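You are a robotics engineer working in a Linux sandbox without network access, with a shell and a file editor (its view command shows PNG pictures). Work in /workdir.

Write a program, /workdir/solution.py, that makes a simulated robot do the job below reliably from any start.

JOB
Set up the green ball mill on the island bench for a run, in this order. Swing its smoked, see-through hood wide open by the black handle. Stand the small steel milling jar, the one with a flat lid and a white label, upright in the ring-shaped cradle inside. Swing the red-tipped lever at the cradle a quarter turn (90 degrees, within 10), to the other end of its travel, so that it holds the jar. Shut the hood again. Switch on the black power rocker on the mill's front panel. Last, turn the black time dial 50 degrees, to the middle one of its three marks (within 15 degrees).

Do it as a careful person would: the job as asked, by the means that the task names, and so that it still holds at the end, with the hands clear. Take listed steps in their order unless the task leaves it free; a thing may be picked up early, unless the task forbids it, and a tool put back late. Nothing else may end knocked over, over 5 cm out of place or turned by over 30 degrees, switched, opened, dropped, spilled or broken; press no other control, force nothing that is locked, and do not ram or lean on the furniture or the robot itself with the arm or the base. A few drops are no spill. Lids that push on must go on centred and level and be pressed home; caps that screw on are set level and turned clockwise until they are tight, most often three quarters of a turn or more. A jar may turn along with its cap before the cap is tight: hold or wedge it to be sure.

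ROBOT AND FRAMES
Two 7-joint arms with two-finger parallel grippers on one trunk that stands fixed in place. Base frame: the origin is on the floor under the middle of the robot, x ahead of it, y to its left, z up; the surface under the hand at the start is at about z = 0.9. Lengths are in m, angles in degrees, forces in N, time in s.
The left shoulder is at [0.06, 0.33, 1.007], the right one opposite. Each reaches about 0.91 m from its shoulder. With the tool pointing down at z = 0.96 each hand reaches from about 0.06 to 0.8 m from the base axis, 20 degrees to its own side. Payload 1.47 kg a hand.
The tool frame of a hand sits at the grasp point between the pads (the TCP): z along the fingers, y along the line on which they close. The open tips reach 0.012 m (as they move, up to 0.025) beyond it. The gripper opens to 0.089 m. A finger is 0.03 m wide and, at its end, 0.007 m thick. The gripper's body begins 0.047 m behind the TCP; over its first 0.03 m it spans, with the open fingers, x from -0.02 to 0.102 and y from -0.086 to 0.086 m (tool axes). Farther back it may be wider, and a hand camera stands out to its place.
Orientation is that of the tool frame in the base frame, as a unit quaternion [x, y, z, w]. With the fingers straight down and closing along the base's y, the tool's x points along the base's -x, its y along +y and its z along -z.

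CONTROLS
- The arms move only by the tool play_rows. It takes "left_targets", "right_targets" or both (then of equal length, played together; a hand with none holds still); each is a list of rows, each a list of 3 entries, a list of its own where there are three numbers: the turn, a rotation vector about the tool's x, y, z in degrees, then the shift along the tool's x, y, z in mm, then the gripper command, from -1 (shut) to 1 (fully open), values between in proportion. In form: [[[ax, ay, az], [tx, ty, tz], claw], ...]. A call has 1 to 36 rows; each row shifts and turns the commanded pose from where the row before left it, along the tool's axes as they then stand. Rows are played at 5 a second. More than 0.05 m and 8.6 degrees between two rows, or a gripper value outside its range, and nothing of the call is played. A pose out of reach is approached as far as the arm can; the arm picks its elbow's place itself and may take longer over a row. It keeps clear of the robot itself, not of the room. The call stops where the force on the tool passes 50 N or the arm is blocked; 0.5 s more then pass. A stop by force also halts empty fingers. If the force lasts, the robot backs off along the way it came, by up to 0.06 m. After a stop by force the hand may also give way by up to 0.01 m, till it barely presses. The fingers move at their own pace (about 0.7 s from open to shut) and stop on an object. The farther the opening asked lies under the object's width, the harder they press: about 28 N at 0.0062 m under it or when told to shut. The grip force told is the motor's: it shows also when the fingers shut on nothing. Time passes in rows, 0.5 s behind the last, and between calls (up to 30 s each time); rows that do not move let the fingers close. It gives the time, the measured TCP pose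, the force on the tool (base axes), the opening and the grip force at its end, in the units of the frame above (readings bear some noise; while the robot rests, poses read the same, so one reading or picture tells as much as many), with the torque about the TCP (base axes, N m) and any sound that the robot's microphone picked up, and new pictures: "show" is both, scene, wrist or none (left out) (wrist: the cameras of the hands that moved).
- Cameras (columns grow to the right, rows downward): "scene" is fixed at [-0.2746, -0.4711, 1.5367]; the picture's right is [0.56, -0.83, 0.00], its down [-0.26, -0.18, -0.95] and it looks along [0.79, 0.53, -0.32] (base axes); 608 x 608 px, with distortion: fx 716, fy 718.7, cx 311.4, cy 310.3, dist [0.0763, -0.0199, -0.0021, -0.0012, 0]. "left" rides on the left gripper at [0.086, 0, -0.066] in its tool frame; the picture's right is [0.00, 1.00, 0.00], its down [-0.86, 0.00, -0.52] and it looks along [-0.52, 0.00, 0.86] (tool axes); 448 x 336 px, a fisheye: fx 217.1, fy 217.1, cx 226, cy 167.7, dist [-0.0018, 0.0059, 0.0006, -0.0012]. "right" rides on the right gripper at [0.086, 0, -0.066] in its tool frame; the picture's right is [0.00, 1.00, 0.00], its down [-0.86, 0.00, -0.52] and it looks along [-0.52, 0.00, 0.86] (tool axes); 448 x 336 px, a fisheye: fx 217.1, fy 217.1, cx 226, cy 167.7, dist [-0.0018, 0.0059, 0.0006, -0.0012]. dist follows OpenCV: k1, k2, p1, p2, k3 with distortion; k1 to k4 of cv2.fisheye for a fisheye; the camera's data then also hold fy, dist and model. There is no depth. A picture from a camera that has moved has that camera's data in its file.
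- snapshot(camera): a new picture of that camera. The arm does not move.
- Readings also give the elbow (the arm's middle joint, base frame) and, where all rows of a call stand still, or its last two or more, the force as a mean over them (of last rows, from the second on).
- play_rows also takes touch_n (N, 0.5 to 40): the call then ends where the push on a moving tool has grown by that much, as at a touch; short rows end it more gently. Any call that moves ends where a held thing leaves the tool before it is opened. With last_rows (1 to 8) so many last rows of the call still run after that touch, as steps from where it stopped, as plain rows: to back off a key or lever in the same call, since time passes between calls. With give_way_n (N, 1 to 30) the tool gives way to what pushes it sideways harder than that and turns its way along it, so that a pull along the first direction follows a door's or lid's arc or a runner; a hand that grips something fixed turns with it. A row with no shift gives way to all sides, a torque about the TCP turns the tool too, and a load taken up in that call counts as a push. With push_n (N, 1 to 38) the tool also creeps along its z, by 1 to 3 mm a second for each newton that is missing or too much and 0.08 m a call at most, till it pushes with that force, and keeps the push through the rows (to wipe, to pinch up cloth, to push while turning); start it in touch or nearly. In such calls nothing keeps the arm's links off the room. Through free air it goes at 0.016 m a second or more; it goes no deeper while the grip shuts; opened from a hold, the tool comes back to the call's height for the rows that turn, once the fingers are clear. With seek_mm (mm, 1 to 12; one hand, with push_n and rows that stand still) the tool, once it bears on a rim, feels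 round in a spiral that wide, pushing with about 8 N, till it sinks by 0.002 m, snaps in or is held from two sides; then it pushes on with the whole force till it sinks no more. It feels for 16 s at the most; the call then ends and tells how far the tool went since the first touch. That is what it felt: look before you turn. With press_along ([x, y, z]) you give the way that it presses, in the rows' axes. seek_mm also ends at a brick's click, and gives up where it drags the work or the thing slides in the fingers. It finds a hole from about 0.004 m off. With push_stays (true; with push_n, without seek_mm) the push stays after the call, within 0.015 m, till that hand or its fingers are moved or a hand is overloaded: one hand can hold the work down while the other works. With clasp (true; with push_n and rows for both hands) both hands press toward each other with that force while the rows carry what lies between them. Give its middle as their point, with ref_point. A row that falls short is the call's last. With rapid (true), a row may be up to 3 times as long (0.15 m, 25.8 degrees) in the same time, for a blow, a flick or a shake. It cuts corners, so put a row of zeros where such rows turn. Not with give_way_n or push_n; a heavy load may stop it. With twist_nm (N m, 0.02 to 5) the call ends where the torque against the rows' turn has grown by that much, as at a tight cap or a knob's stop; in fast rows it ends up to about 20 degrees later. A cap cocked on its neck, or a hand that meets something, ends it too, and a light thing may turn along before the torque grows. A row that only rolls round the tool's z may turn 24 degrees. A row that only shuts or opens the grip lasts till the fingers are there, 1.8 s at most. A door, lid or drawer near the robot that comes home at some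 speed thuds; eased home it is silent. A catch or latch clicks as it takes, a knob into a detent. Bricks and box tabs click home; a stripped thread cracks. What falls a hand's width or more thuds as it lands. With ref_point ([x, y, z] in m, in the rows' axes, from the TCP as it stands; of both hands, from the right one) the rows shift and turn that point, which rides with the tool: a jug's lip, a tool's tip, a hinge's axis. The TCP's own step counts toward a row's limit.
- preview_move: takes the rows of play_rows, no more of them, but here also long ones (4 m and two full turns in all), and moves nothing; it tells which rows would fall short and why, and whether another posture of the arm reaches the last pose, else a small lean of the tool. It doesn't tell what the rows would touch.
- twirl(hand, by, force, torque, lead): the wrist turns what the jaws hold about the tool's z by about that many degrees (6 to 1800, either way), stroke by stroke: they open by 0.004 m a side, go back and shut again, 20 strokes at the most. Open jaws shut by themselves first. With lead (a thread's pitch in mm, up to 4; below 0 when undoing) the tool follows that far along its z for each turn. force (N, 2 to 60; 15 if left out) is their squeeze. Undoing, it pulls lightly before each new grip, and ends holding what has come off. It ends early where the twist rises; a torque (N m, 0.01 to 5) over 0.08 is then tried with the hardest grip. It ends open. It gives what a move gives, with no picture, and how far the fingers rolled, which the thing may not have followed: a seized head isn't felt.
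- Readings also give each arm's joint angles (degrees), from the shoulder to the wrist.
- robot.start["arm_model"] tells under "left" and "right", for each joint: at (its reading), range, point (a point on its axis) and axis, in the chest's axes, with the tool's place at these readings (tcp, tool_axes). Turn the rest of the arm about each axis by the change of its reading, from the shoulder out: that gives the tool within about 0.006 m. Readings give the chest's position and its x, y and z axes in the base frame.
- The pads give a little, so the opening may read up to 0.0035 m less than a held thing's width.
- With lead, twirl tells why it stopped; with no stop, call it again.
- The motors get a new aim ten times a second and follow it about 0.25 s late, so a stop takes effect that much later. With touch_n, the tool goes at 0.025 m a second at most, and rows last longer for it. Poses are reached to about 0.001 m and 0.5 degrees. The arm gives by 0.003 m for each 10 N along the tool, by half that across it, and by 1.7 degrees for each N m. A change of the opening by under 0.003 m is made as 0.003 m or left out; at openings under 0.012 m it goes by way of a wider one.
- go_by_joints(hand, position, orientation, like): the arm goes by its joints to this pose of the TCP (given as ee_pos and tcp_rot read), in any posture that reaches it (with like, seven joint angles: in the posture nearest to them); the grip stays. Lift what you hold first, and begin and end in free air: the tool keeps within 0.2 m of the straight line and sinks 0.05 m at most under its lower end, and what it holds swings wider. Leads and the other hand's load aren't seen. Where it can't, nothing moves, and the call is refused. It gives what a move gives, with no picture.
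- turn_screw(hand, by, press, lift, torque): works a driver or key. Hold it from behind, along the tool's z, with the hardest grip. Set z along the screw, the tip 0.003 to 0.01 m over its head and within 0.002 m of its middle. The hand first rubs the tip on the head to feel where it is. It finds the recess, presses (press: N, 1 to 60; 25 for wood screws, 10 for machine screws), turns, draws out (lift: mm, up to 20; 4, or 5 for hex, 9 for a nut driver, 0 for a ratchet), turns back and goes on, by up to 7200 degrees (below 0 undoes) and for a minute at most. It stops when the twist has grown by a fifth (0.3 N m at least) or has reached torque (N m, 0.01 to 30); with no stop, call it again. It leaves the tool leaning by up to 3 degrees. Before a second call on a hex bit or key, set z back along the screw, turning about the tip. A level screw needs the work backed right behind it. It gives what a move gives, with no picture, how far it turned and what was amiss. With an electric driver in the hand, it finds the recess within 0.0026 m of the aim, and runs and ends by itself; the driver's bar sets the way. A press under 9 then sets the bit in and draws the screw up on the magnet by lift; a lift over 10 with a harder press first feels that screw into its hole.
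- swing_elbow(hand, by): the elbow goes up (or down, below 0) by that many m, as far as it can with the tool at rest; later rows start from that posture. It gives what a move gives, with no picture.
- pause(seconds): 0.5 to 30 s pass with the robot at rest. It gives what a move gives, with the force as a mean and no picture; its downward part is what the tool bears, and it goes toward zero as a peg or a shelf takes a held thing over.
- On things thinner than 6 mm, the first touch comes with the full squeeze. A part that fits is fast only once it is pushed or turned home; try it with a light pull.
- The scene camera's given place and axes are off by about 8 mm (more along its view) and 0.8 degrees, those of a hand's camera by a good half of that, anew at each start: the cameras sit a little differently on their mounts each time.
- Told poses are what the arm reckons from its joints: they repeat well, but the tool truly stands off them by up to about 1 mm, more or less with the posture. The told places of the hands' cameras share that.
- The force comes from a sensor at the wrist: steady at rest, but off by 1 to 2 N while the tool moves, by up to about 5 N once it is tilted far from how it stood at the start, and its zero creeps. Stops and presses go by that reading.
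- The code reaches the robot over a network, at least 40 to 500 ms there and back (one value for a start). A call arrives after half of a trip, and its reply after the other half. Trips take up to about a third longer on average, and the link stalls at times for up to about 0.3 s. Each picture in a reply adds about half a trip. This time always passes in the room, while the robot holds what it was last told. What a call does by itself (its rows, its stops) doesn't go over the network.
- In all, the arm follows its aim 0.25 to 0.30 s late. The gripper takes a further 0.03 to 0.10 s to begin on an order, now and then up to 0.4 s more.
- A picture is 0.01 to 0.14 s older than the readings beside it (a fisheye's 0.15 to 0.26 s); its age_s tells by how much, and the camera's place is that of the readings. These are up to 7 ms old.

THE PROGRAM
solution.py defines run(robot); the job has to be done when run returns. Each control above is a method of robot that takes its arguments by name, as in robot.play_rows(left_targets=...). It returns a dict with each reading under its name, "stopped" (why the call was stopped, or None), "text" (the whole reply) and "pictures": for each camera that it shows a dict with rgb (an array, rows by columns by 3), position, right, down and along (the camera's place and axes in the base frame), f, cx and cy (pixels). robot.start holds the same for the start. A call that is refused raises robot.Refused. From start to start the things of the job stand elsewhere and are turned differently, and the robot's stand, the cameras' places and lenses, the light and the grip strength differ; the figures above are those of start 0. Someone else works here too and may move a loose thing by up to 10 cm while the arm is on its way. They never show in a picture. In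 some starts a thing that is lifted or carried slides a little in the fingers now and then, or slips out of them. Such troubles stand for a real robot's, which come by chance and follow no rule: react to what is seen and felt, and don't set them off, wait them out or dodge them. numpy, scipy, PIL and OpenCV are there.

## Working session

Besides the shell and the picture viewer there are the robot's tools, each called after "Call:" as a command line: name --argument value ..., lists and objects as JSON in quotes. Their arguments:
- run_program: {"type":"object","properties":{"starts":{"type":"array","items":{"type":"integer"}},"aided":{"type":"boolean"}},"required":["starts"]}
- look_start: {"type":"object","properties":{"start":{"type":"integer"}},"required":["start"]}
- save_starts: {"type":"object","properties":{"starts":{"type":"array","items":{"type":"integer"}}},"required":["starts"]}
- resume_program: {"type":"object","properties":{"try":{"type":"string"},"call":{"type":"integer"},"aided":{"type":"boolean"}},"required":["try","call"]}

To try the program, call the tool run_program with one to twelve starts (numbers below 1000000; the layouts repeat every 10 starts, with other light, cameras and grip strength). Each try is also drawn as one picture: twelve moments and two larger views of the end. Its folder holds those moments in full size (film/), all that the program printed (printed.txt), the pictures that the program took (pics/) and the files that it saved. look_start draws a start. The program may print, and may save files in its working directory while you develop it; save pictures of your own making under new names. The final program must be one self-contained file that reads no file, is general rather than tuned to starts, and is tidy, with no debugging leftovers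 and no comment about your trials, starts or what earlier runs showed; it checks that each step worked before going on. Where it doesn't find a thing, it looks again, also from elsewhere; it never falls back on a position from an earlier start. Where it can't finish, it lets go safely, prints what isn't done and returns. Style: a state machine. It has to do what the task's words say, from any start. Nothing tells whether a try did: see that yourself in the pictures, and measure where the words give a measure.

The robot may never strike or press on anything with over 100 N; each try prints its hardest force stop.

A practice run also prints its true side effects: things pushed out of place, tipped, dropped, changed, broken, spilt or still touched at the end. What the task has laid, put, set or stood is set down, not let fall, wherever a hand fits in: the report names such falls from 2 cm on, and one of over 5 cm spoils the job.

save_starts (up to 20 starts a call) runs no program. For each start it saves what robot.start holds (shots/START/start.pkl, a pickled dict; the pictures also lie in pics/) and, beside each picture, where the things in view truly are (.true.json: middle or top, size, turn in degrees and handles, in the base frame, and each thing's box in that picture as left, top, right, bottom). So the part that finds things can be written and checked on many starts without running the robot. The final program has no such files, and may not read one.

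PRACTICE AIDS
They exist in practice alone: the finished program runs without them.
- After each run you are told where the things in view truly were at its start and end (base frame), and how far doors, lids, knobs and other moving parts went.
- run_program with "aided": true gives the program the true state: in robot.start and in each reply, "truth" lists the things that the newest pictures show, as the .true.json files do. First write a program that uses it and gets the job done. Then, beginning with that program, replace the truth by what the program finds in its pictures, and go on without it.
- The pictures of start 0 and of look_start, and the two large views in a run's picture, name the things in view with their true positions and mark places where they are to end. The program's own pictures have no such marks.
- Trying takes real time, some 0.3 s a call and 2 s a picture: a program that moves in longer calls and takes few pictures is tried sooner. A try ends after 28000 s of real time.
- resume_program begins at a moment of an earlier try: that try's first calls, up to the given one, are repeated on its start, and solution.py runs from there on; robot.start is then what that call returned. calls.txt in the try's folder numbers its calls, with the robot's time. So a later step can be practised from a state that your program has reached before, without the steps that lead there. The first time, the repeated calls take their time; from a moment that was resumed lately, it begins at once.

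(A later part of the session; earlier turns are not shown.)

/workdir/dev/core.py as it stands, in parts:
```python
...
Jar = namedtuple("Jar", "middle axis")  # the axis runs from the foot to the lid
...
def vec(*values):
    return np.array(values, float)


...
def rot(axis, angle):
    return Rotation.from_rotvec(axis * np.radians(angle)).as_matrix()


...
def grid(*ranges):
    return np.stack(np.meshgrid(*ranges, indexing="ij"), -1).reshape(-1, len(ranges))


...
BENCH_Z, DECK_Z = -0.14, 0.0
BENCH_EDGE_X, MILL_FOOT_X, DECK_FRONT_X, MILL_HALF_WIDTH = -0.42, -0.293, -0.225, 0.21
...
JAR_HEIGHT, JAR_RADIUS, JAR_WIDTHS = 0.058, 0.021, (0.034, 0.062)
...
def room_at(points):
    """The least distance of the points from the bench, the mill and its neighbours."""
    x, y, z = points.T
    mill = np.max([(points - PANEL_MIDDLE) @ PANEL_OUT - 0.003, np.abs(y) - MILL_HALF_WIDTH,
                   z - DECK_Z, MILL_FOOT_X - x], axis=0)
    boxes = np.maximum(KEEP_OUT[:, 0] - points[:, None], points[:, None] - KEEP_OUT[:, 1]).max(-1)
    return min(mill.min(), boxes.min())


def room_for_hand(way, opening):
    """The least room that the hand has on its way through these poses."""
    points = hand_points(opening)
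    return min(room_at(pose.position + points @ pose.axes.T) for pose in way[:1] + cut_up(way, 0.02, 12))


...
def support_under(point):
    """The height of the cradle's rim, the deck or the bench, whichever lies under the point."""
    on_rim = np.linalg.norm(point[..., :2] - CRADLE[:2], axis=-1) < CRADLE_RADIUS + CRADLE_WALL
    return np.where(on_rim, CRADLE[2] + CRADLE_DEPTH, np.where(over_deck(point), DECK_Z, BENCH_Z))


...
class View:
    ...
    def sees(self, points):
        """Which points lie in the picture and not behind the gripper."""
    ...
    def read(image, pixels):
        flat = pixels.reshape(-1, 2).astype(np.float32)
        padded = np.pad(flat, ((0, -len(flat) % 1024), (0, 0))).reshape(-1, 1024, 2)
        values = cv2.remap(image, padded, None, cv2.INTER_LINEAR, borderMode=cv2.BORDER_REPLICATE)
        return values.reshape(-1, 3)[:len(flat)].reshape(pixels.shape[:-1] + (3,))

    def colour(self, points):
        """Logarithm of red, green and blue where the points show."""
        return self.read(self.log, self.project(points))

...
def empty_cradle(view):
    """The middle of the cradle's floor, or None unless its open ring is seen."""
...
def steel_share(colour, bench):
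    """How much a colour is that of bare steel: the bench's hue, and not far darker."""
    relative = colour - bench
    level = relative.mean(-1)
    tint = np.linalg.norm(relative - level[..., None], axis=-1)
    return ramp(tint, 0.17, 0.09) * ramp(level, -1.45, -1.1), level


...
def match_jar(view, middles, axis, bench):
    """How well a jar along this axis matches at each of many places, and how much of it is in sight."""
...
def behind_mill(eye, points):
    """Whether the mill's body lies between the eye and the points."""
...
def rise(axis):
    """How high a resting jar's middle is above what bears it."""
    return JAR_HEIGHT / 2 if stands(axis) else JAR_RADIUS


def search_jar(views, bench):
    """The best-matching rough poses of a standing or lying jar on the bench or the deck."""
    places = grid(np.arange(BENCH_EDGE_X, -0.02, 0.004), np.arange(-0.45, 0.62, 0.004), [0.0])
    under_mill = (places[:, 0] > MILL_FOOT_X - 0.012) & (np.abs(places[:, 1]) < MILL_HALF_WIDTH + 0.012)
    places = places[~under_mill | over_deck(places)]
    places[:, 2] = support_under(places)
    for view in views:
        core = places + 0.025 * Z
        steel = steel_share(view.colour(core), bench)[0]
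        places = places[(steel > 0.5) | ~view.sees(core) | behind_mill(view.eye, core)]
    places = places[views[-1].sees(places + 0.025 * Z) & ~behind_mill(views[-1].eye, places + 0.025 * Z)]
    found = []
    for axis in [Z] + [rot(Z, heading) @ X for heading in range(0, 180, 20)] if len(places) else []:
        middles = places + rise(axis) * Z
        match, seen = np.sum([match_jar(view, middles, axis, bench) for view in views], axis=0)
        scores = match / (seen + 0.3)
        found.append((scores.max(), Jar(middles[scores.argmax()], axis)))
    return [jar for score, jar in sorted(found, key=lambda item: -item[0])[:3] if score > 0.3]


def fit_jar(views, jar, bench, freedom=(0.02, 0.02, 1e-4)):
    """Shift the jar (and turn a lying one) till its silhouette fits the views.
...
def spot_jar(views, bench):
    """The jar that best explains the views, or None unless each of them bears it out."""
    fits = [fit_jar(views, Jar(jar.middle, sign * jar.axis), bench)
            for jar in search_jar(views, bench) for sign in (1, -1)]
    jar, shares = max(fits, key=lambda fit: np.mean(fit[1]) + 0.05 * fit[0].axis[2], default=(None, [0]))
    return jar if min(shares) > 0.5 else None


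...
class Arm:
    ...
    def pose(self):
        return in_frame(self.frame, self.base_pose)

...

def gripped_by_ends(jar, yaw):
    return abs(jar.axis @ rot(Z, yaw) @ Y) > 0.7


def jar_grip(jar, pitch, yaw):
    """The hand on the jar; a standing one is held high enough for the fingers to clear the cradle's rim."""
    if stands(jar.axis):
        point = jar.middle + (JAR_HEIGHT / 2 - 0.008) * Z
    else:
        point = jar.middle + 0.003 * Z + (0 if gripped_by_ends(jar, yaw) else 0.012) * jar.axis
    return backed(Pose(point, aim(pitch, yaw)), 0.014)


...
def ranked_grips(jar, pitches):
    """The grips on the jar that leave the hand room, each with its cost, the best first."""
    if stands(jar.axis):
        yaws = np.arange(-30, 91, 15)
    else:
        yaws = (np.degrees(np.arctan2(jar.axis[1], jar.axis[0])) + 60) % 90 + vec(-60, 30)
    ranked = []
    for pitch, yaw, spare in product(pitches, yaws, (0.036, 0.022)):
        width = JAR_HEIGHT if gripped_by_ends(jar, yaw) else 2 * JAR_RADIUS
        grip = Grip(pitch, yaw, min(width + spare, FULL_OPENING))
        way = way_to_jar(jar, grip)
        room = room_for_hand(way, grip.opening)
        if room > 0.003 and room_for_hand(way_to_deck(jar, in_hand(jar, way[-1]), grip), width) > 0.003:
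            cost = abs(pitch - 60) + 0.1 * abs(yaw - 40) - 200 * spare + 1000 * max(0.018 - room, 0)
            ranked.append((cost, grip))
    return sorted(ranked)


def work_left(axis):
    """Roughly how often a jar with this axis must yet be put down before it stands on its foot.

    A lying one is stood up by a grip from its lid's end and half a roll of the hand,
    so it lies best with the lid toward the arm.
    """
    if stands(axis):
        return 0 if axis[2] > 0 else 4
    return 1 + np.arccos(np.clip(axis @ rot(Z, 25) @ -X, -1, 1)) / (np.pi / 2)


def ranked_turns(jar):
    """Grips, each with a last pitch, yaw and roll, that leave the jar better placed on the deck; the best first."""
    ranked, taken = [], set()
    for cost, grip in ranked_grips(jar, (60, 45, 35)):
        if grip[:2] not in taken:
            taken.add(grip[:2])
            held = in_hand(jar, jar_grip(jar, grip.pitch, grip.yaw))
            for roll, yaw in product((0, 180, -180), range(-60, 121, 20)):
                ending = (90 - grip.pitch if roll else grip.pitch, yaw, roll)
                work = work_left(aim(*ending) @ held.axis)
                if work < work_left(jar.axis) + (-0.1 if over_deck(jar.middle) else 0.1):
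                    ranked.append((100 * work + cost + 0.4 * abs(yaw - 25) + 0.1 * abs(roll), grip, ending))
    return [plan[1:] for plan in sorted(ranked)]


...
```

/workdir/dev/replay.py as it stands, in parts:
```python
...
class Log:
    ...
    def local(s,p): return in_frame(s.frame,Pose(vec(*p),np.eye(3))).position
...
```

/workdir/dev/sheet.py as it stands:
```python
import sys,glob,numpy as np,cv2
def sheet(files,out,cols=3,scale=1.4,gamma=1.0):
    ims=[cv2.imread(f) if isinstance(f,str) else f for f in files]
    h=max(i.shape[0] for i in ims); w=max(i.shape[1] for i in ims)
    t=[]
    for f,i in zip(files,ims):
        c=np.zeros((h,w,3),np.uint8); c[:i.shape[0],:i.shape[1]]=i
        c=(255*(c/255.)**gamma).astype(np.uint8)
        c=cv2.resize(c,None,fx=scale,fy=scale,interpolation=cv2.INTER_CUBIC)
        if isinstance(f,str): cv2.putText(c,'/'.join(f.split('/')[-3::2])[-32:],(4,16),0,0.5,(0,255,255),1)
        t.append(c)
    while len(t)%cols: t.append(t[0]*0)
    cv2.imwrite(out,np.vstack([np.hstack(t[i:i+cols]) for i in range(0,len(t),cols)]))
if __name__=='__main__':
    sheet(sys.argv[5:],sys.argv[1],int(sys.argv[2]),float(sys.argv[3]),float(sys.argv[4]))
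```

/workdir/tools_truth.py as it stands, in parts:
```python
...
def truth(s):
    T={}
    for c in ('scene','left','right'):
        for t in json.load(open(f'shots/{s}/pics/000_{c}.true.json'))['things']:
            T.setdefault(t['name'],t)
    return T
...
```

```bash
            if guess is not None:
                closer = [backed(Pose(guess.middle, aim(pitch, yaw)), 0.12, up=0.04)
                          for pitch, yaw in product((42, 60), (30, 65, -5))]
                second = next(self.views_from(closer), None)
                self.jar = second and spot_jar([first, second], self.bench)
                if self.jar is not None:
                    return State.PICK_JAR if self.jar.axis[2] > 0.7 else State.TURN_JAR
        raise Setback("the jar is not seen")

    def jar_still_there(self):
        """Look at the jar from close by and correct its pose; false if it has gone."""
        jar, (share,) = fit_jar([self.right.look()], self.jar, self.bench)
        if share > 0.5:
            self.jar = jar
        return share > 0.5

    def take_jar(self, grip):
        """Close the fingers on the jar; false, with the hand drawn back, if it is no longer there."""
        arm = self.right
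        self.travel(way_to_jar(self.jar, grip)[0], grip.opening)
        if not self.jar_still_there():
            return False
        way = way_to_jar(self.jar, grip)
        if arm.move(*way[1:], step=0.008, touch=6) or not self.jar_still_there():
            arm.move(way[0])
            return False
        arm.grip(0)
        if not arm.holds(JAR_WIDTHS):
            raise Setback("the fingers missed the jar")
        middle, axis = in_hand(self.jar, arm.pose)
        self.grip, self.held = grip, Jar(middle * (1, 0, 1), axis)
        return True

    def carry(self, way, step=0.03):
        self.right.move(*way, step=step)
        if not self.right.holds(JAR_WIDTHS):
            raise Setback("the jar has left the fingers")

    def put_on_deck(self, pitch, yaw, roll):
        way = way_round(self.held, pitch, yaw, roll)
        self.carry(way)
        self.right.move(backed(on_deck(self.held, way[-1].axes), 0, up=-0.008), step=0.003, touch=5)
        self.right.let_go()
        return State.FIND_JAR

    def turn_jar(self):
        arm, jar, within_reach = self.right, self.jar, {}
        for grip, ending in ranked_turns(jar)[:150]:
            way = way_to_jar(jar, grip)
            held = in_hand(jar, way[-1])
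            turning = way_to_deck(jar, held, grip)[-1:] + way_round(held, *ending) + [on_deck(held, aim(*ending))]
            if grip not in within_reach:
                within_reach[grip] = arm.reaches(*way)
            if (within_reach[grip] and room_for_hand(turning, grip.opening) > 0.003
                    and arm.reaches(*way, *way_to_deck(jar, held, grip), *turning)):
                if not self.take_jar(grip):
                    return State.FIND_JAR
                self.carry(way_to_deck(self.jar, self.held, grip))
                return self.put_on_deck(*ending)
        raise Setback("no grip on the jar is free and in reach")

    def pick_jar(self):
        for _, grip in ranked_grips(self.jar, (60, 52))[:16]:
            if self.right.reaches(backed(jar_grip(self.jar, grip.pitch, grip.yaw), -0.01)):
                return State.SEAT_JAR if self.take_jar(grip) else State.FIND_JAR
        return State.TURN_JAR

    def grip_is_sound(self):
        """Look at the held jar and allow for a small slide; false if it has slid far."""
        position, axes = self.right.pose
        expected = Jar(position + axes @ self.held.middle, Z)
        jar, (share,) = fit_jar([self.right.look()], expected, self.bench, freedom=(0.01, 0.01, 0.01))
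        slide = jar.middle - expected.middle
        if share < 0.35 or np.linalg.norm(slide) > 0.01:
            return False
        if np.linalg.norm(slide[:2]) > 0.0025:
            self.held = Jar(self.held.middle + (slide * (1, 1, 0)) @ axes * (1, 0, 1), self.held.axis)
        return True

    def seat_jar(self):
        arm, pitch = self.right, self.grip.pitch
        self.carry(way_to_deck(self.jar, self.held, self.grip))
        if not self.grip_is_sound():
            return self.put_on_deck(pitch, 45, 0)
        seat = carrying(self.held, self.cradle + JAR_HEIGHT / 2 * Z, aim(pitch, SEATING_YAW))
        above = backed(seat, 0, up=CRADLE_DEPTH + 0.014)
        beside = Pose(above.position + 0.07 * Y, above.axes)
        self.carry([beside, above], step=0.02)
        for force in (5, 9):
            if arm.holds(JAR_WIDTHS) and arm.pose.position[2] - seat.position[2] > 0.004:
                arm.move(backed(seat, 0, up=-0.008), step=0.003, touch=force)
        if arm.holds(JAR_WIDTHS) and arm.pose.position[2] - seat.position[2] > 0.018:
            self.carry([above, beside], step=0.02)
            return self.put_on_deck(pitch, 45, 0)
        if arm.holds(JAR_WIDTHS):
            arm.grip(arm.width + 0.012)
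        arm.move(backed(arm.pose, 0.015, up=0.045), step=0.015)
        return State.CHECK_CRADLE

    # ------------------------------------------------------------ lever, rocker and dial

    def see_lever(self):
        for view in self.views_from(DECK_LOOKS):
            angle = lever_angle(view)
            if angle is not None:
                return angle
        raise Setback("the lever's red tip is not seen")

    def swing_lever(self):
        arm, start = self.right, self.see_lever()
        near = max(start, LEVER_SET - 10)
        arm.move(backed(lever_push(start - 14), 0.01, up=0.035), opening=0)
        arm.move(lever_push(start - 14), step=0.01)
        arm.move(*(lever_push(a) for a in np.arange(start - 10, near, 4)))
        arm.move(*(lever_push(a) for a in np.arange(near, LEVER_SET + 22, 1.5)),
                 touch=8 + 8 * self.setbacks[State.SWING_LEVER])
        arm.move(backed(lever_push(LEVER_SET - 20), 0, up=0.005), step=0.01)
        arm.move(backed(arm.pose, 0.01, up=0.03))
        if self.see_lever() < LEVER_SET - 5:
            raise Setback("the lever is not at the end of its travel")
        return State.SHUT_HOOD

    def switch_on(self):
        arm = self.right
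        for force in (6, 14, 24, 36):
            arm.move(rocker_push(0.08), opening=0)
            arm.move(rocker_push(ROCKER_HEIGHT + 0.006), step=0.02)
            arm.move(rocker_push(ROCKER_HEIGHT - 0.018), step=0.0007, touch=force)
            arm.move(rocker_push(0.08), step=0.02)
            if display_lit(arm.look()):
                return State.CHANGE_HANDS
        raise Setback("the display stays blank")

    def change_hands(self):
        self.right.move(HIGH_IN_FRONT, in_frame(self.right.frame, RIGHT_ASIDE))
        arm = self.left
        arm.frame = self.right.frame
        arm.move(in_frame(arm.frame, LEFT_AHEAD), opening=0.05)
        for pose in (DIAL_LOOKS[0], backed(DIAL_LOOKS[0], 0.03, up=0.03)):
            arm.move(pose)
            _, mount, share = fit_panel([arm.look()], arm.frame, np.zeros(6), frame_known=True)
            if share > 0.6:
                arm.mount = mount
                return State.TURN_DIAL
        raise Setback("the left camera doesn't find the panel")

    def see_pointer(self):
        """The pointer's angle from the middle mark, as the mean of the looks that show it."""
        angles = []
        for pose in DIAL_LOOKS:
            self.left.move(pose, opening=0.05)
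            angles.append(pointer_angle(self.left.look()))
        if angles == [None] * len(angles):
            raise Setback("the dial's pointer is not seen")
        return np.mean([angle for angle in angles if angle is not None])

    def turn_dial(self):
        arm, start = self.left, self.see_pointer()
        if abs(start) < 7:
            return State.CLEAR_HANDS
        turn = DIAL_TURN if abs(start + DIAL_TURN) < 10 else -np.clip(start, -DIAL_TURN, DIAL_TURN)
        arm.move(backed(dial_grip(-turn / 2), 0.045))
        if arm.move(dial_grip(-turn / 2), step=0.008, touch=8):
            raise Setback("the fingers met something at the dial")
        arm.grip(0)
        if not arm.holds(DIAL_WIDTHS):
            raise Setback("the fingers missed the dial")
        arm.move(dial_grip(turn / 2), turn=4)
        arm.let_go()
        return State.TURN_DIAL

    def clear_hands(self):
        self.left.move(DIAL_LOOKS[0], in_frame(self.left.frame, LEFT_AHEAD))
        return State.DONE


def run(robot):
    Job(robot).run()
'''
open('dev/core.py','w').write(head+tail)
E
cat > dev/wrap.py <<'E'


# ================= development wrapper =================
import pickle as _pk, time as _tm, traceback as _tb, io as _io, contextlib as _cl, random as _rn
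np.set_printoptions(precision=4, suppress=True, linewidth=200)
_MODE=MODE_HERE
def _short(x):
    if isinstance(x,Jar): return f'Jar({np.round(x.middle,4)},{np.round(x.axis,2)})'
    if isinstance(x,(tuple,list)): return '('+', '.join(_short(a) for a in x)+')'
    if isinstance(x,(float,np.floating)): return f'{x:.3f}'
    return str(x)
_depth=[0]
def _logged(name,f,args=False):
    def g(*a,**k):
        _depth[0]+=1
        try: r=f(*a,**k)
        finally: _depth[0]-=1
        if name!='fit_jar' or _depth[0]<=_depth[1]: print('  ',name,_short(a[1:]) if args else '','->',_short(r))
        return r
    return g
_depth.append(0)
for _n in 'search_mill fit_panel hood_angle lever_angle empty_cradle display_lit pointer_angle spot_jar'.split(): globals()[_n]=_logged(_n,globals()[_n])
_fj=fit_jar
def fit_jar(views,jar,*a,**k):
    r=_fj(views,jar,*a,**k)
    if _depth[0]==0: print('   fit_jar',_short(r),'shift',np.round(r[0].middle-jar.middle,4))
    return r
def _state(name,f):
    def g(s,*a):
        print('STATE' if not a else '  do',name,_short(a) if a else ''); _now[0]=name if not a else _now[0]; _now[1]=s
        return f(s,*a)
    return g
_now=[None,None]
for _s in State:
    if _s is not State.DONE: setattr(Job,_s.name.lower(),_state(_s.name,getattr(Job,_s.name.lower())))
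for _n in ('take_jar','put_on_deck'): setattr(Job,_n,_state(_n,getattr(Job,_n)))
class _Proxy:
    def __init__(s, r): s._r=r; s.start=r.start; s.Refused=r.Refused; s.log=[('start',{},r.start)]; s.n=0
    def __getattr__(s, name):
        f=getattr(s._r,name)
        def g(**k):
            s.n+=1
            rep=f(**k); s.log.append((name,k,rep))
            if name=='play_rows':
                h='left' if 'left_targets' in k else 'right'
                heard=[l for l in rep['text'].split('\n') if l.startswith('heard')]
                print(f"   #{s.n} {h[0]} n{len(k[h+'_targets'])} t{rep['time_s']} p{rep[h+'_ee_pos']} F{rep[h+'_wrist_force']} w{rep[h+'_width']} g{rep[h+'_grip_force']} q{[round(a) for a in rep[h+'_joint angles']]}", *heard, (rep['stopped'] or '').replace('stopped in ','').replace('the force on the tool changed by as much as was asked','TOUCH').split('; the commanded')[0][:120])
            elif name=='preview_move':
                if 'short' in rep['text']: print(f'   #{s.n} preview',rep['text'][:140].replace('\n',' '))
            elif name=='snapshot':
                T={t['name']:t for t in rep.get('truth') or []}
                j=T.get('milling jar')
                print(f'   #{s.n} snap',{n.split()[-1]:T[n].get('now') for n in T if 'mill ' in n and 'now' in T[n] and 'button' not in n and 'arm' not in n}, (j['centre'],j['tilt'],j['yaw']) if j else '')
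            return rep
        return g
_run=run
def run(robot):
    p=_Proxy(robot); t0=_tm.process_time(); buf=_io.StringIO()
    try:
        with _cl.redirect_stdout(buf):
            if _MODE: _sabotage(p)
            _run(p)
    except Exception: print(_tb.format_exc()); raise
    finally:
        _pk.dump(p.log,open('log.pkl','wb')); open('dev.txt','w').write(buf.getvalue())
        L=buf.getvalue().splitlines()
        for l in [l for l in L if l.startswith(('Could','Not done','The ','SAB'))][-6:]: print(l[:150])
        print('calls',p.n,'cpu',round(_tm.process_time()-t0,1))
E
cat > mk.sh <<'E'
#!/bin/sh
# usage: mk.sh [mode]   (mode: practice disturbances from dev/sab.py)
cd /workdir && (cat dev/core.py; sed "s/MODE_HERE/'$1'/" dev/wrap.py; [ -n "$1" ] && cat dev/sab.py) > solution.py; python3 -c "import ast;ast.parse(open('solution.py').read())"
E
./mk.sh; python3 -m pyflakes dev/core.py 2>&1 | head; wc -l dev/core.py
cat > dev/t12.py <<'E'
from replay import *
for d in ['008_start20','008_start22','008_start25','008_start28']:
    L=Log('runs/'+d)
    for n in L.R[7:10]:
        t=time.time(); j=spot_jar([L.views[n]],L.bench); T=L.truth[n].get('milling jar'); print(d,n,j,L.local(T['centre']) if T else None,round(time.time()-t,2))
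for j in [Jar(vec(-.305,.358,-.111),Z),Jar(vec(-.317,-.027,-.111),Z),Jar(vec(-.16,.13,.029),Z)]:
    t=time.time(); print(ranked_grips(j,(60,52))[:3],time.time()-t)
for m in [(-.35,.2,-.119),(-.315,.05,-.119),(-.16,.13,.021)]:
  for h in range(0,360,45):
    t=time.time(); r=ranked_turns(Jar(vec(*m),rot(Z,h)@X)); print(m,h,len(r),r[:2],round(time.time()-t,2))
E
python3 dev/t12.py | sed 's/np.float64//g; s/np.int64//g' | cut -c1-220
```

```text
python3.13: No module named pyflakes
1152 dev/core.py
008_start20 31 Jar(middle=array([-0.2982,  0.3044, -0.111 ]), axis=array([0., 0., 1.])) [-0.3002  0.3074 -0.1106] 1.32
008_start20 34 Jar(middle=array([-0.2987,  0.3047, -0.111 ]), axis=array([0., 0., 1.])) [-0.3002  0.3074 -0.1106] 2.01
008_start20 37 Jar(middle=array([-0.2994,  0.3064, -0.111 ]), axis=array([0., 0., 1.])) [-0.3002  0.3074 -0.1106] 1.36
008_start22 31 Jar(middle=array([-0.1282,  0.    ,  0.063 ]), axis=array([0., 0., 1.])) [-0.3405  0.1538 -0.111 ] 1.14
008_start22 34 Jar(middle=array([-0.3392,  0.1524, -0.111 ]), axis=array([0., 0., 1.])) [-0.3405  0.1538 -0.111 ] 1.7
008_start22 37 Jar(middle=array([-0.3395,  0.1532, -0.111 ]), axis=array([0., 0., 1.])) [-0.3405  0.1538 -0.111 ] 1.14
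008_start25 31 Jar(middle=array([-0.3026,  0.3539, -0.111 ]), axis=array([0., 0., 1.])) [-0.306   0.3577 -0.1114] 1.19
008_start25 34 Jar(middle=array([-0.3044,  0.355 , -0.111 ]), axis=array([0., 0., 1.])) [-0.306   0.3577 -0.1114] 1.88
008_start25 37 Jar(middle=array([-0.3047,  0.3576, -0.111 ]), axis=array([0., 0., 1.])) [-0.306   0.3577 -0.1114] 1.32
008_start28 31 Jar(middle=array([-0.1358,  0.0003,  0.063 ]), axis=array([0., 0., 1.])) [-0.3179 -0.0274 -0.1114] 1.18
008_start28 34 Jar(middle=array([-0.2783, -0.3767, -0.119 ]), axis=array([ 0.9036, -0.4284,  0.    ])) [-0.3179 -0.0274 -0.1114] 1.86
008_start28 37 Jar(middle=array([-0.0658,  0.6176, -0.119 ]), axis=array([-0.4373,  0.8993,  0.    ])) [-0.3179 -0.0274 -0.1114] 1.14
[((14.168484664938934), Grip(pitch=52, yaw=(30), opening=0.078)), ((14.653649357161473), Grip(pitch=52, yaw=(45), opening=0.078)), ((16.172411526466714), Grip(pitch=52, yaw=(15), opening=0.078))] 0.06526517868041992
[((-3.1999999999999993), Grip(pitch=60, yaw=(0), opening=0.078)), ((1.4717962673556402), Grip(pitch=60, yaw=(0), opening=0.064)), ((3.525289933431086), Grip(pitch=60, yaw=(15), opening=0.078))] 0.08641314506530762
[((-6.699999999999999), Grip(pitch=60, yaw=(45), opening=0.078)), ((-6.199999999999999), Grip(pitch=60, yaw=(30), opening=0.078)), ((-5.199999999999999), Grip(pitch=60, yaw=(60), opening=0.078))] 0.05700063705444336
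(-0.35, 0.2, -0.119) 0 24 [(Grip(pitch=60, yaw=(0.0), opening=0.078), (60, 120, 0)), (Grip(pitch=60, yaw=(0.0), opening=0.078), (60, -60, 0))] 0.03
(-0.35, 0.2, -0.119) 45 108 [(Grip(pitch=60, yaw=(-45.0), opening=0.089), (60, 120, 0)), (Grip(pitch=60, yaw=(-45.0), opening=0.089), (60, 100, 0))] 0.05
(-0.35, 0.2, -0.119) 90 61 [(Grip(pitch=60, yaw=(0.0), opening=0.089), (60, 120, 0)), (Grip(pitch=60, yaw=(0.0), opening=0.089), (60, 100, 0))] 0.04
(-0.35, 0.2, -0.119) 135 123 [(Grip(pitch=60, yaw=(-45.0), opening=0.078), (30, 20, -180)), (Grip(pitch=60, yaw=(-45.0), opening=0.078), (30, 20, 180))] 0.06
(-0.35, 0.2, -0.119) 180 69 [(Grip(pitch=60, yaw=(0.0), opening=0.078), (30, 20, -180)), (Grip(pitch=60, yaw=(0.0), opening=0.078), (30, 20, 180))] 0.03
(-0.35, 0.2, -0.119) 225 87 [(Grip(pitch=60, yaw=(45.0), opening=0.078), (30, 20, -180)), (Grip(pitch=60, yaw=(45.0), opening=0.078), (30, 20, 180))] 0.06
(-0.35, 0.2, -0.119) 270 36 [(Grip(pitch=60, yaw=(-1.4210854715202004e-14), opening=0.089), (60, -60, 0)), (Grip(pitch=60, yaw=(-1.4210854715202004e-14), opening=0.089), (60, -40, 0))] 0.03
(-0.35, 0.2, -0.119) 315 72 [(Grip(pitch=60, yaw=(44.99999999999998), opening=0.089), (60, -60, 0)), (Grip(pitch=45, yaw=(44.99999999999998), opening=0.089), (45, -60, 0))] 0.06
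(-0.315, 0.05, -0.119) 0 0 [] 0.01
(-0.315, 0.05, -0.119) 45 0 [] 0.01
(-0.315, 0.05, -0.119) 90 57 [(Grip(pitch=60, yaw=(0.0), opening=0.089), (60, 120, 0)), (Grip(pitch=60, yaw=(0.0), opening=0.089), (60, 100, 0))] 0.04
(-0.315, 0.05, -0.119) 135 0 [] 0.01
(-0.315, 0.05, -0.119) 180 69 [(Grip(pitch=60, yaw=(0.0), opening=0.078), (30, 20, -180)), (Grip(pitch=60, yaw=(0.0), opening=0.078), (30, 20, 180))] 0.04
(-0.315, 0.05, -0.119) 225 0 [] 0.01
(-0.315, 0.05, -0.119) 270 36 [(Grip(pitch=60, yaw=(-1.4210854715202004e-14), opening=0.089), (60, -60, 0)), (Grip(pitch=45, yaw=(-1.4210854715202004e-14), opening=0.089), (45, -60, 0))] 0.04
(-0.315, 0.05, -0.119) 315 0 [] 0.01
(-0.16, 0.13, 0.021) 0 69 [(Grip(pitch=60, yaw=(90.0), opening=0.089), (60, -60, 0)), (Grip(pitch=60, yaw=(90.0), opening=0.089), (60, -40, 0))] 0.02
(-0.16, 0.13, 0.021) 45 93 [(Grip(pitch=60, yaw=(-45.0), opening=0.089), (60, 120, 0)), (Grip(pitch=60, yaw=(-45.0), opening=0.089), (60, 100, 0))] 0.03
(-0.16, 0.13, 0.021) 90 60 [(Grip(pitch=60, yaw=(0.0), opening=0.089), (60, 120, 0)), (Grip(pitch=60, yaw=(0.0), opening=0.089), (60, 100, 0))] 0.03
(-0.16, 0.13, 0.021) 135 108 [(Grip(pitch=60, yaw=(-45.0), opening=0.078), (30, 20, -180)), (Grip(pitch=60, yaw=(-45.0), opening=0.078), (30, 20, 180))] 0.03
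(-0.16, 0.13, 0.021) 180 74 [(Grip(pitch=60, yaw=(0.0), opening=0.078), (30, 20, -180)), (Grip(pitch=60, yaw=(0.0), opening=0.078), (30, 20, 180))] 0.02
(-0.16, 0.13, 0.021) 225 72 [(Grip(pitch=60, yaw=(45.0), opening=0.078), (30, 20, -180)), (Grip(pitch=60, yaw=(45.0), opening=0.078), (30, 20, 180))] 0.03
(-0.16, 0.13, 0.021) 270 85 [(Grip(pitch=60, yaw=(89.99999999999999), opening=0.078), (30, 20, -180)), (Grip(pitch=60, yaw=(89.99999999999999), opening=0.078), (30, 20, 180))] 0.03
(-0.16, 0.13, 0.021) 315 57 [(Grip(pitch=60, yaw=(44.99999999999998), opening=0.089), (60, -60, 0)), (Grip(pitch=60, yaw=(44.99999999999998), opening=0.089), (60, -40, 0))] 0.03
```

```bash
cd /workdir && cat > dev/t10.py <<'E'
from replay import *
L=Log('runs/008_start28')
for n in (31,34,37):
  vs=[L.views[n]]; print(n)
  for j in search_jar(vs,L.bench):
    for s in (1,-1):
        f,sh=fit_jar(vs,Jar(j.middle,s*j.axis),L.bench); print(j.middle,s*j.axis,'->',f.middle,np.round(sh,2))
  t=L.local(L.truth[n]['milling jar']['centre'])
  print('true',match_jar(vs[0],t[None],Z,L.bench),fit_jar(vs,Jar(t,Z),L.bench))
E
python3 dev/t10.py
```

```text
31
[-0.128 -0.002  0.063] [0. 0. 1.] -> [-0.1358  0.0003  0.063 ] [0.75]
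[-0.128 -0.002  0.063] [-0. -0. -1.] -> [-0.1328  0.0005  0.063 ] [0.59]
[-0.092  0.002  0.055] [1. 0. 0.] -> [-0.0924  0.002   0.055 ] [0.29]
[-0.092  0.002  0.055] [-1. -0. -0.] -> [-0.0974  0.0026  0.055 ] [0.43]
[-0.128 -0.014  0.055] [-0.5    0.866  0.   ] -> [-0.1207 -0.0151  0.055 ] [0.42]
[-0.128 -0.014  0.055] [ 0.5   -0.866 -0.   ] -> [-0.1273 -0.0124  0.055 ] [0.39]
true (array([0.0191], dtype=float32), array([0.0833])) (Jar(middle=array([-0.3179, -0.0274, -0.1114]), axis=array([0., 0., 1.])), [0.0])
34
[-0.272 -0.366 -0.119] [0.766  0.6428 0.    ] -> [-0.2781 -0.3688 -0.119 ] [0.38]
[-0.272 -0.366 -0.119] [-0.766  -0.6428 -0.    ] -> [-0.2769 -0.3661 -0.119 ] [0.36]
[-0.308 -0.03  -0.119] [1. 0. 0.] -> [-0.3109 -0.0321 -0.119 ] [0.38]
[-0.308 -0.03  -0.119] [-1. -0. -0.] -> [-0.3089 -0.0294 -0.119 ] [0.35]
[-0.272 -0.374 -0.119] [-0.9397  0.342   0.    ] -> [-0.2768 -0.3764 -0.119 ] [0.48]
[-0.272 -0.374 -0.119] [ 0.9397 -0.342  -0.    ] -> [-0.2783 -0.3767 -0.119 ] [0.51]
true (array([0.5755], dtype=float32), array([0.75])) (Jar(middle=array([-0.3197, -0.0262, -0.1114]), axis=array([0., 0., 1.])), [np.float64(0.8511051876852357)])
37
[-0.06   0.61  -0.119] [-0.766   0.6428  0.    ] -> [-0.0601  0.6111 -0.119 ] [0.43]
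[-0.06   0.61  -0.119] [ 0.766  -0.6428 -0.    ] -> [-0.0583  0.6095 -0.119 ] [0.54]
[-0.064  0.618 -0.119] [-0.5    0.866  0.   ] -> [-0.0658  0.6176 -0.119 ] [0.58]
[-0.064  0.618 -0.119] [ 0.5   -0.866 -0.   ] -> [-0.0658  0.617  -0.119 ] [0.53]
[-0.256  0.498 -0.119] [-0.1736  0.9848  0.    ] -> [-0.2538  0.4998 -0.119 ] [0.3]
[-0.256  0.498 -0.119] [ 0.1736 -0.9848 -0.    ] -> [-0.2566  0.5004 -0.119 ] [0.32]
true (array([0.], dtype=float32), array([0.])) (Jar(middle=array([-0.3179, -0.0274, -0.1114]), axis=array([0., 0., 1.])), [0.0])
```

```bash
cd /workdir && python3 - <<'E'
s=open('dev/core.py').read()
def sub(a,b,count=1):
    global s
    assert s.count(a)>=1,a
    s=s.replace(a,b,count)
sub('''    """The least distance of the points from the bench, the mill and its neighbours."""''','''    """How far each point is from the bench, the mill and its neighbours."""''')
sub('''    return min(mill.min(), boxes.min())''','''    return np.minimum(mill, boxes.min(-1))''')
sub('''room_at(pose.position + points @ pose.axes.T) for pose''','''room_at(pose.position + points @ pose.axes.T).min() for pose''')
a=s.index('def search_jar(views, bench):'); b=s.index('def fit_jar(')
s=s[:a]+'''def likely_places(views, bench):
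    """Free places where the last view shows steel and no other view shows anything else."""
    places = grid(np.arange(BENCH_EDGE_X, -0.02, 0.004), np.arange(-0.45, 0.62, 0.004), [0.0])
    places[:, 2] = support_under(places)
    if any(empty_cradle(view) is not None for view in views):
        places = places[places[:, 2] <= DECK_Z]
    cores = places + 0.025 * Z
    likely = room_at(cores) > 0.012
    for view in views:
        shown = view.sees(cores) & ~behind_mill(view.eye, cores)
        likely &= np.where(shown, steel_share(view.colour(cores), bench)[0] > 0.5, view is not views[-1])
    return places[likely]


def search_jar(views, bench):
    """Rough poses of a jar, one standing and two lying, at each of the few places that match best."""
    places = likely_places(views, bench)
    if not len(places):
        return []
    axes = [Z] + [rot(Z, heading) @ X for heading in range(0, 180, 20)]
    matches = [np.sum([match_jar(view, places + rise(axis) * Z, axis, bench) for view in views], axis=0)
               for axis in axes]
    scores, found = np.array([match / (seen + 0.3) for match, seen in matches]), []
    while len(found) < 9 and scores.max() > 0.3:
        near = np.linalg.norm(places - places[scores.max(0).argmax()], axis=1) < 0.04
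        for k in [0, *1 + np.argsort(scores[1:, near].max(1))[-2:]]:
            found.append(Jar(places[near][scores[k, near].argmax()] + rise(axes[k]) * Z, axes[k]))
        scores[:, near] = 0
    return found


'''+s[b:]
sub('''    return 1 + np.arccos(np.clip(axis @ rot(Z, 25) @ -X, -1, 1)) / (np.pi / 2)''','''    askew = np.degrees(np.arccos(np.clip(axis @ rot(Z, 25) @ -X, -1, 1)))
    return 1 + max(askew - 20, 0) / 90''')
sub('''                    ranked.append((100 * work + cost + 0.4 * abs(yaw - 25) + 0.1 * abs(roll), grip, ending))''','''                    strain = 0.4 * abs(yaw - 25) + (20 + 1.5 * (55 - ending[0]) if roll else 0)
                    ranked.append((100 * work + cost + strain, grip, ending))''')
open('dev/core.py','w').write(s)
E
cat > dev/t12.py <<'E'
from replay import *
for d in ['008_start20','008_start22','008_start25','008_start28']:
    L=Log('runs/'+d)
    for n in L.R[7:10]:
        t=time.time(); j=spot_jar([L.views[n]],L.bench); T=L.truth[n].get('milling jar'); print(d,n,j,L.local(T['centre']) if T else None,round(time.time()-t,2))
for y in (0.05,0.17):
  for h in range(0,360,30):
    ax=rot(Z,h)@X; m=(-0.293-0.029*abs(ax[0])-0.021*abs(ax[1])-0.001,y,-.119)
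    r=ranked_turns(Jar(vec(*m),ax)); print(y,h,len(r),r[:1])
print(ranked_turns(Jar(vec(-.33,.2,-.111),-Z))[:3])
E
python3 dev/t12.py | sed 's/np.float64//g; s/np.int64//g' | cut -c1-220
```

```text
008_start20 31 Jar(middle=array([-0.2982,  0.3044, -0.111 ]), axis=array([0., 0., 1.])) [-0.3002  0.3074 -0.1106] 1.41
008_start20 34 Jar(middle=array([-0.2987,  0.3047, -0.111 ]), axis=array([0., 0., 1.])) [-0.3002  0.3074 -0.1106] 1.99
008_start20 37 Jar(middle=array([-0.2994,  0.3064, -0.111 ]), axis=array([0., 0., 1.])) [-0.3002  0.3074 -0.1106] 1.69
008_start22 31 None [-0.3405  0.1538 -0.111 ] 1.35
008_start22 34 Jar(middle=array([-0.3392,  0.1524, -0.111 ]), axis=array([0., 0., 1.])) [-0.3405  0.1538 -0.111 ] 1.63
008_start22 37 Jar(middle=array([-0.3395,  0.1532, -0.111 ]), axis=array([0., 0., 1.])) [-0.3405  0.1538 -0.111 ] 1.57
008_start25 31 Jar(middle=array([-0.3026,  0.3539, -0.111 ]), axis=array([0., 0., 1.])) [-0.306   0.3577 -0.1114] 1.31
008_start25 34 Jar(middle=array([-0.3044,  0.355 , -0.111 ]), axis=array([0., 0., 1.])) [-0.306   0.3577 -0.1114] 1.87
008_start25 37 Jar(middle=array([-0.3047,  0.3576, -0.111 ]), axis=array([0., 0., 1.])) [-0.306   0.3577 -0.1114] 1.59
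008_start28 31 None [-0.3179 -0.0274 -0.1114] 1.2
008_start28 34 Jar(middle=array([-0.3197, -0.0261, -0.111 ]), axis=array([0., 0., 1.])) [-0.3179 -0.0274 -0.1114] 1.85
008_start28 37 None [-0.3179 -0.0274 -0.1114] 1.62
0.05 0 24 [(Grip(pitch=60, yaw=(0.0), opening=0.078), (60, 120, 0))]
0.05 30 0 []
0.05 60 24 [(Grip(pitch=35, yaw=(-30.0), opening=0.089), (35, 100, 0))]
0.05 90 57 [(Grip(pitch=60, yaw=(0.0), opening=0.089), (60, 100, 0))]
0.05 120 15 [(Grip(pitch=35, yaw=(30.0), opening=0.089), (35, 100, 0))]
0.05 150 78 [(Grip(pitch=35, yaw=(-30.0), opening=0.078), (55, 20, -180))]
0.05 180 69 [(Grip(pitch=35, yaw=(0.0), opening=0.078), (55, 20, -180))]
0.05 210 69 [(Grip(pitch=35, yaw=(30.00000000000003), opening=0.078), (55, 20, -180))]
0.05 240 8 [(Grip(pitch=35, yaw=(-30.000000000000014), opening=0.089), (35, -40, 0))]
0.05 270 36 [(Grip(pitch=60, yaw=(-1.4210854715202004e-14), opening=0.089), (60, -40, 0))]
0.05 300 17 [(Grip(pitch=35, yaw=(30.000000000000014), opening=0.089), (35, -40, 0))]
0.05 330 0 []
0.17 0 24 [(Grip(pitch=60, yaw=(0.0), opening=0.078), (60, 120, 0))]
0.17 30 0 []
0.17 60 24 [(Grip(pitch=35, yaw=(-30.0), opening=0.089), (35, 100, 0))]
0.17 90 57 [(Grip(pitch=60, yaw=(0.0), opening=0.089), (60, 100, 0))]
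0.17 120 15 [(Grip(pitch=35, yaw=(30.0), opening=0.089), (35, 100, 0))]
0.17 150 78 [(Grip(pitch=35, yaw=(-30.0), opening=0.078), (55, 20, -180))]
0.17 180 69 [(Grip(pitch=35, yaw=(0.0), opening=0.078), (55, 20, -180))]
0.17 210 69 [(Grip(pitch=35, yaw=(30.00000000000003), opening=0.078), (55, 20, -180))]
0.17 240 8 [(Grip(pitch=35, yaw=(-30.000000000000014), opening=0.089), (35, -40, 0))]
0.17 270 36 [(Grip(pitch=60, yaw=(-1.4210854715202004e-14), opening=0.089), (60, -40, 0))]
0.17 300 17 [(Grip(pitch=35, yaw=(30.000000000000014), opening=0.089), (35, -40, 0))]
0.17 330 0 []
[(Grip(pitch=35, yaw=(30), opening=0.078), (55, 120, 180)), (Grip(pitch=35, yaw=(30), opening=0.078), (55, 120, -180)), (Grip(pitch=35, yaw=(15), opening=0.078), (55, 120, 180))]
```

```bash
cd /workdir && python3 - <<'E'
s=open('dev/core.py').read()
a='''        point = jar.middle + 0.003 * Z + (0 if gripped_by_ends(jar, yaw) else 0.012) * jar.axis'''
assert a in s
s=s.replace(a,'''        point = jar.middle + 0.003 * Z - 0.012 * (jar.axis @ rot(Z, yaw) @ X) * jar.axis''')
a=s.index('def gripped_by_ends'); b=s.index('def jar_grip(')
s=s[:a]+s[b:]
s=s.replace("JAR_HEIGHT if gripped_by_ends(jar, yaw) else 2 * JAR_RADIUS","JAR_HEIGHT if abs(jar.axis @ rot(Z, yaw) @ Y) > 0.7 else 2 * JAR_RADIUS")
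s=s.replace('''"""The hand on the jar; a standing one is held high enough for the fingers to clear the cradle's rim."""''','''"""The hand on the jar's near end; on a standing one high enough for the fingers to clear the cradle's rim."""''')
open('dev/core.py','w').write(s)
E
./mk.sh; python3 dev/t12.py | sed 's/np.float64//g; s/np.int64//g' | cut -c1-120 | grep '^0.05'
cat > sum.sh <<'E'
#!/bin/sh
# short view of a try's dev log
for d in "$@"; do echo "== $d"; grep -v '^   #' $d/dev.txt | grep -v 'fit_panel\|search_mill' | sed 's/^ *//; s/STATE /\n/; s/  -> /:/; s/0\.\([0-9]\)/.\1/g' | tr '\n' ' ' | sed 's/  */ /g' | cut -c1-${W:-2600}; echo; done
E
chmod +x sum.sh
```

```text
0.05 0 24 [(Grip(pitch=60, yaw=(0.0), opening=0.078), (60, 120, 0))]
0.05 30 30 [(Grip(pitch=60, yaw=(30.0), opening=0.078), (60, 120, 0))]
0.05 60 24 [(Grip(pitch=35, yaw=(-30.0), opening=0.089), (35, 100, 0))]
0.05 90 57 [(Grip(pitch=60, yaw=(0.0), opening=0.089), (60, 100, 0))]
0.05 120 15 [(Grip(pitch=35, yaw=(30.0), opening=0.089), (35, 100, 0))]
0.05 150 78 [(Grip(pitch=35, yaw=(-30.0), opening=0.078), (55, 20, -180))]
0.05 180 69 [(Grip(pitch=35, yaw=(0.0), opening=0.078), (55, 20, -180))]
0.05 210 69 [(Grip(pitch=35, yaw=(30.00000000000003), opening=0.078), (55, 20, -180))]
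0.05 240 8 [(Grip(pitch=35, yaw=(-30.000000000000014), opening=0.089), (35, -40, 0))]
0.05 270 36 [(Grip(pitch=60, yaw=(-1.4210854715202004e-14), opening=0.089), (60, -40, 0))]
0.05 300 17 [(Grip(pitch=35, yaw=(30.000000000000014), opening=0.089), (35, -40, 0))]
0.05 330 15 [(Grip(pitch=60, yaw=(-30.00000000000003), opening=0.078), (60, 120, 0))]
```

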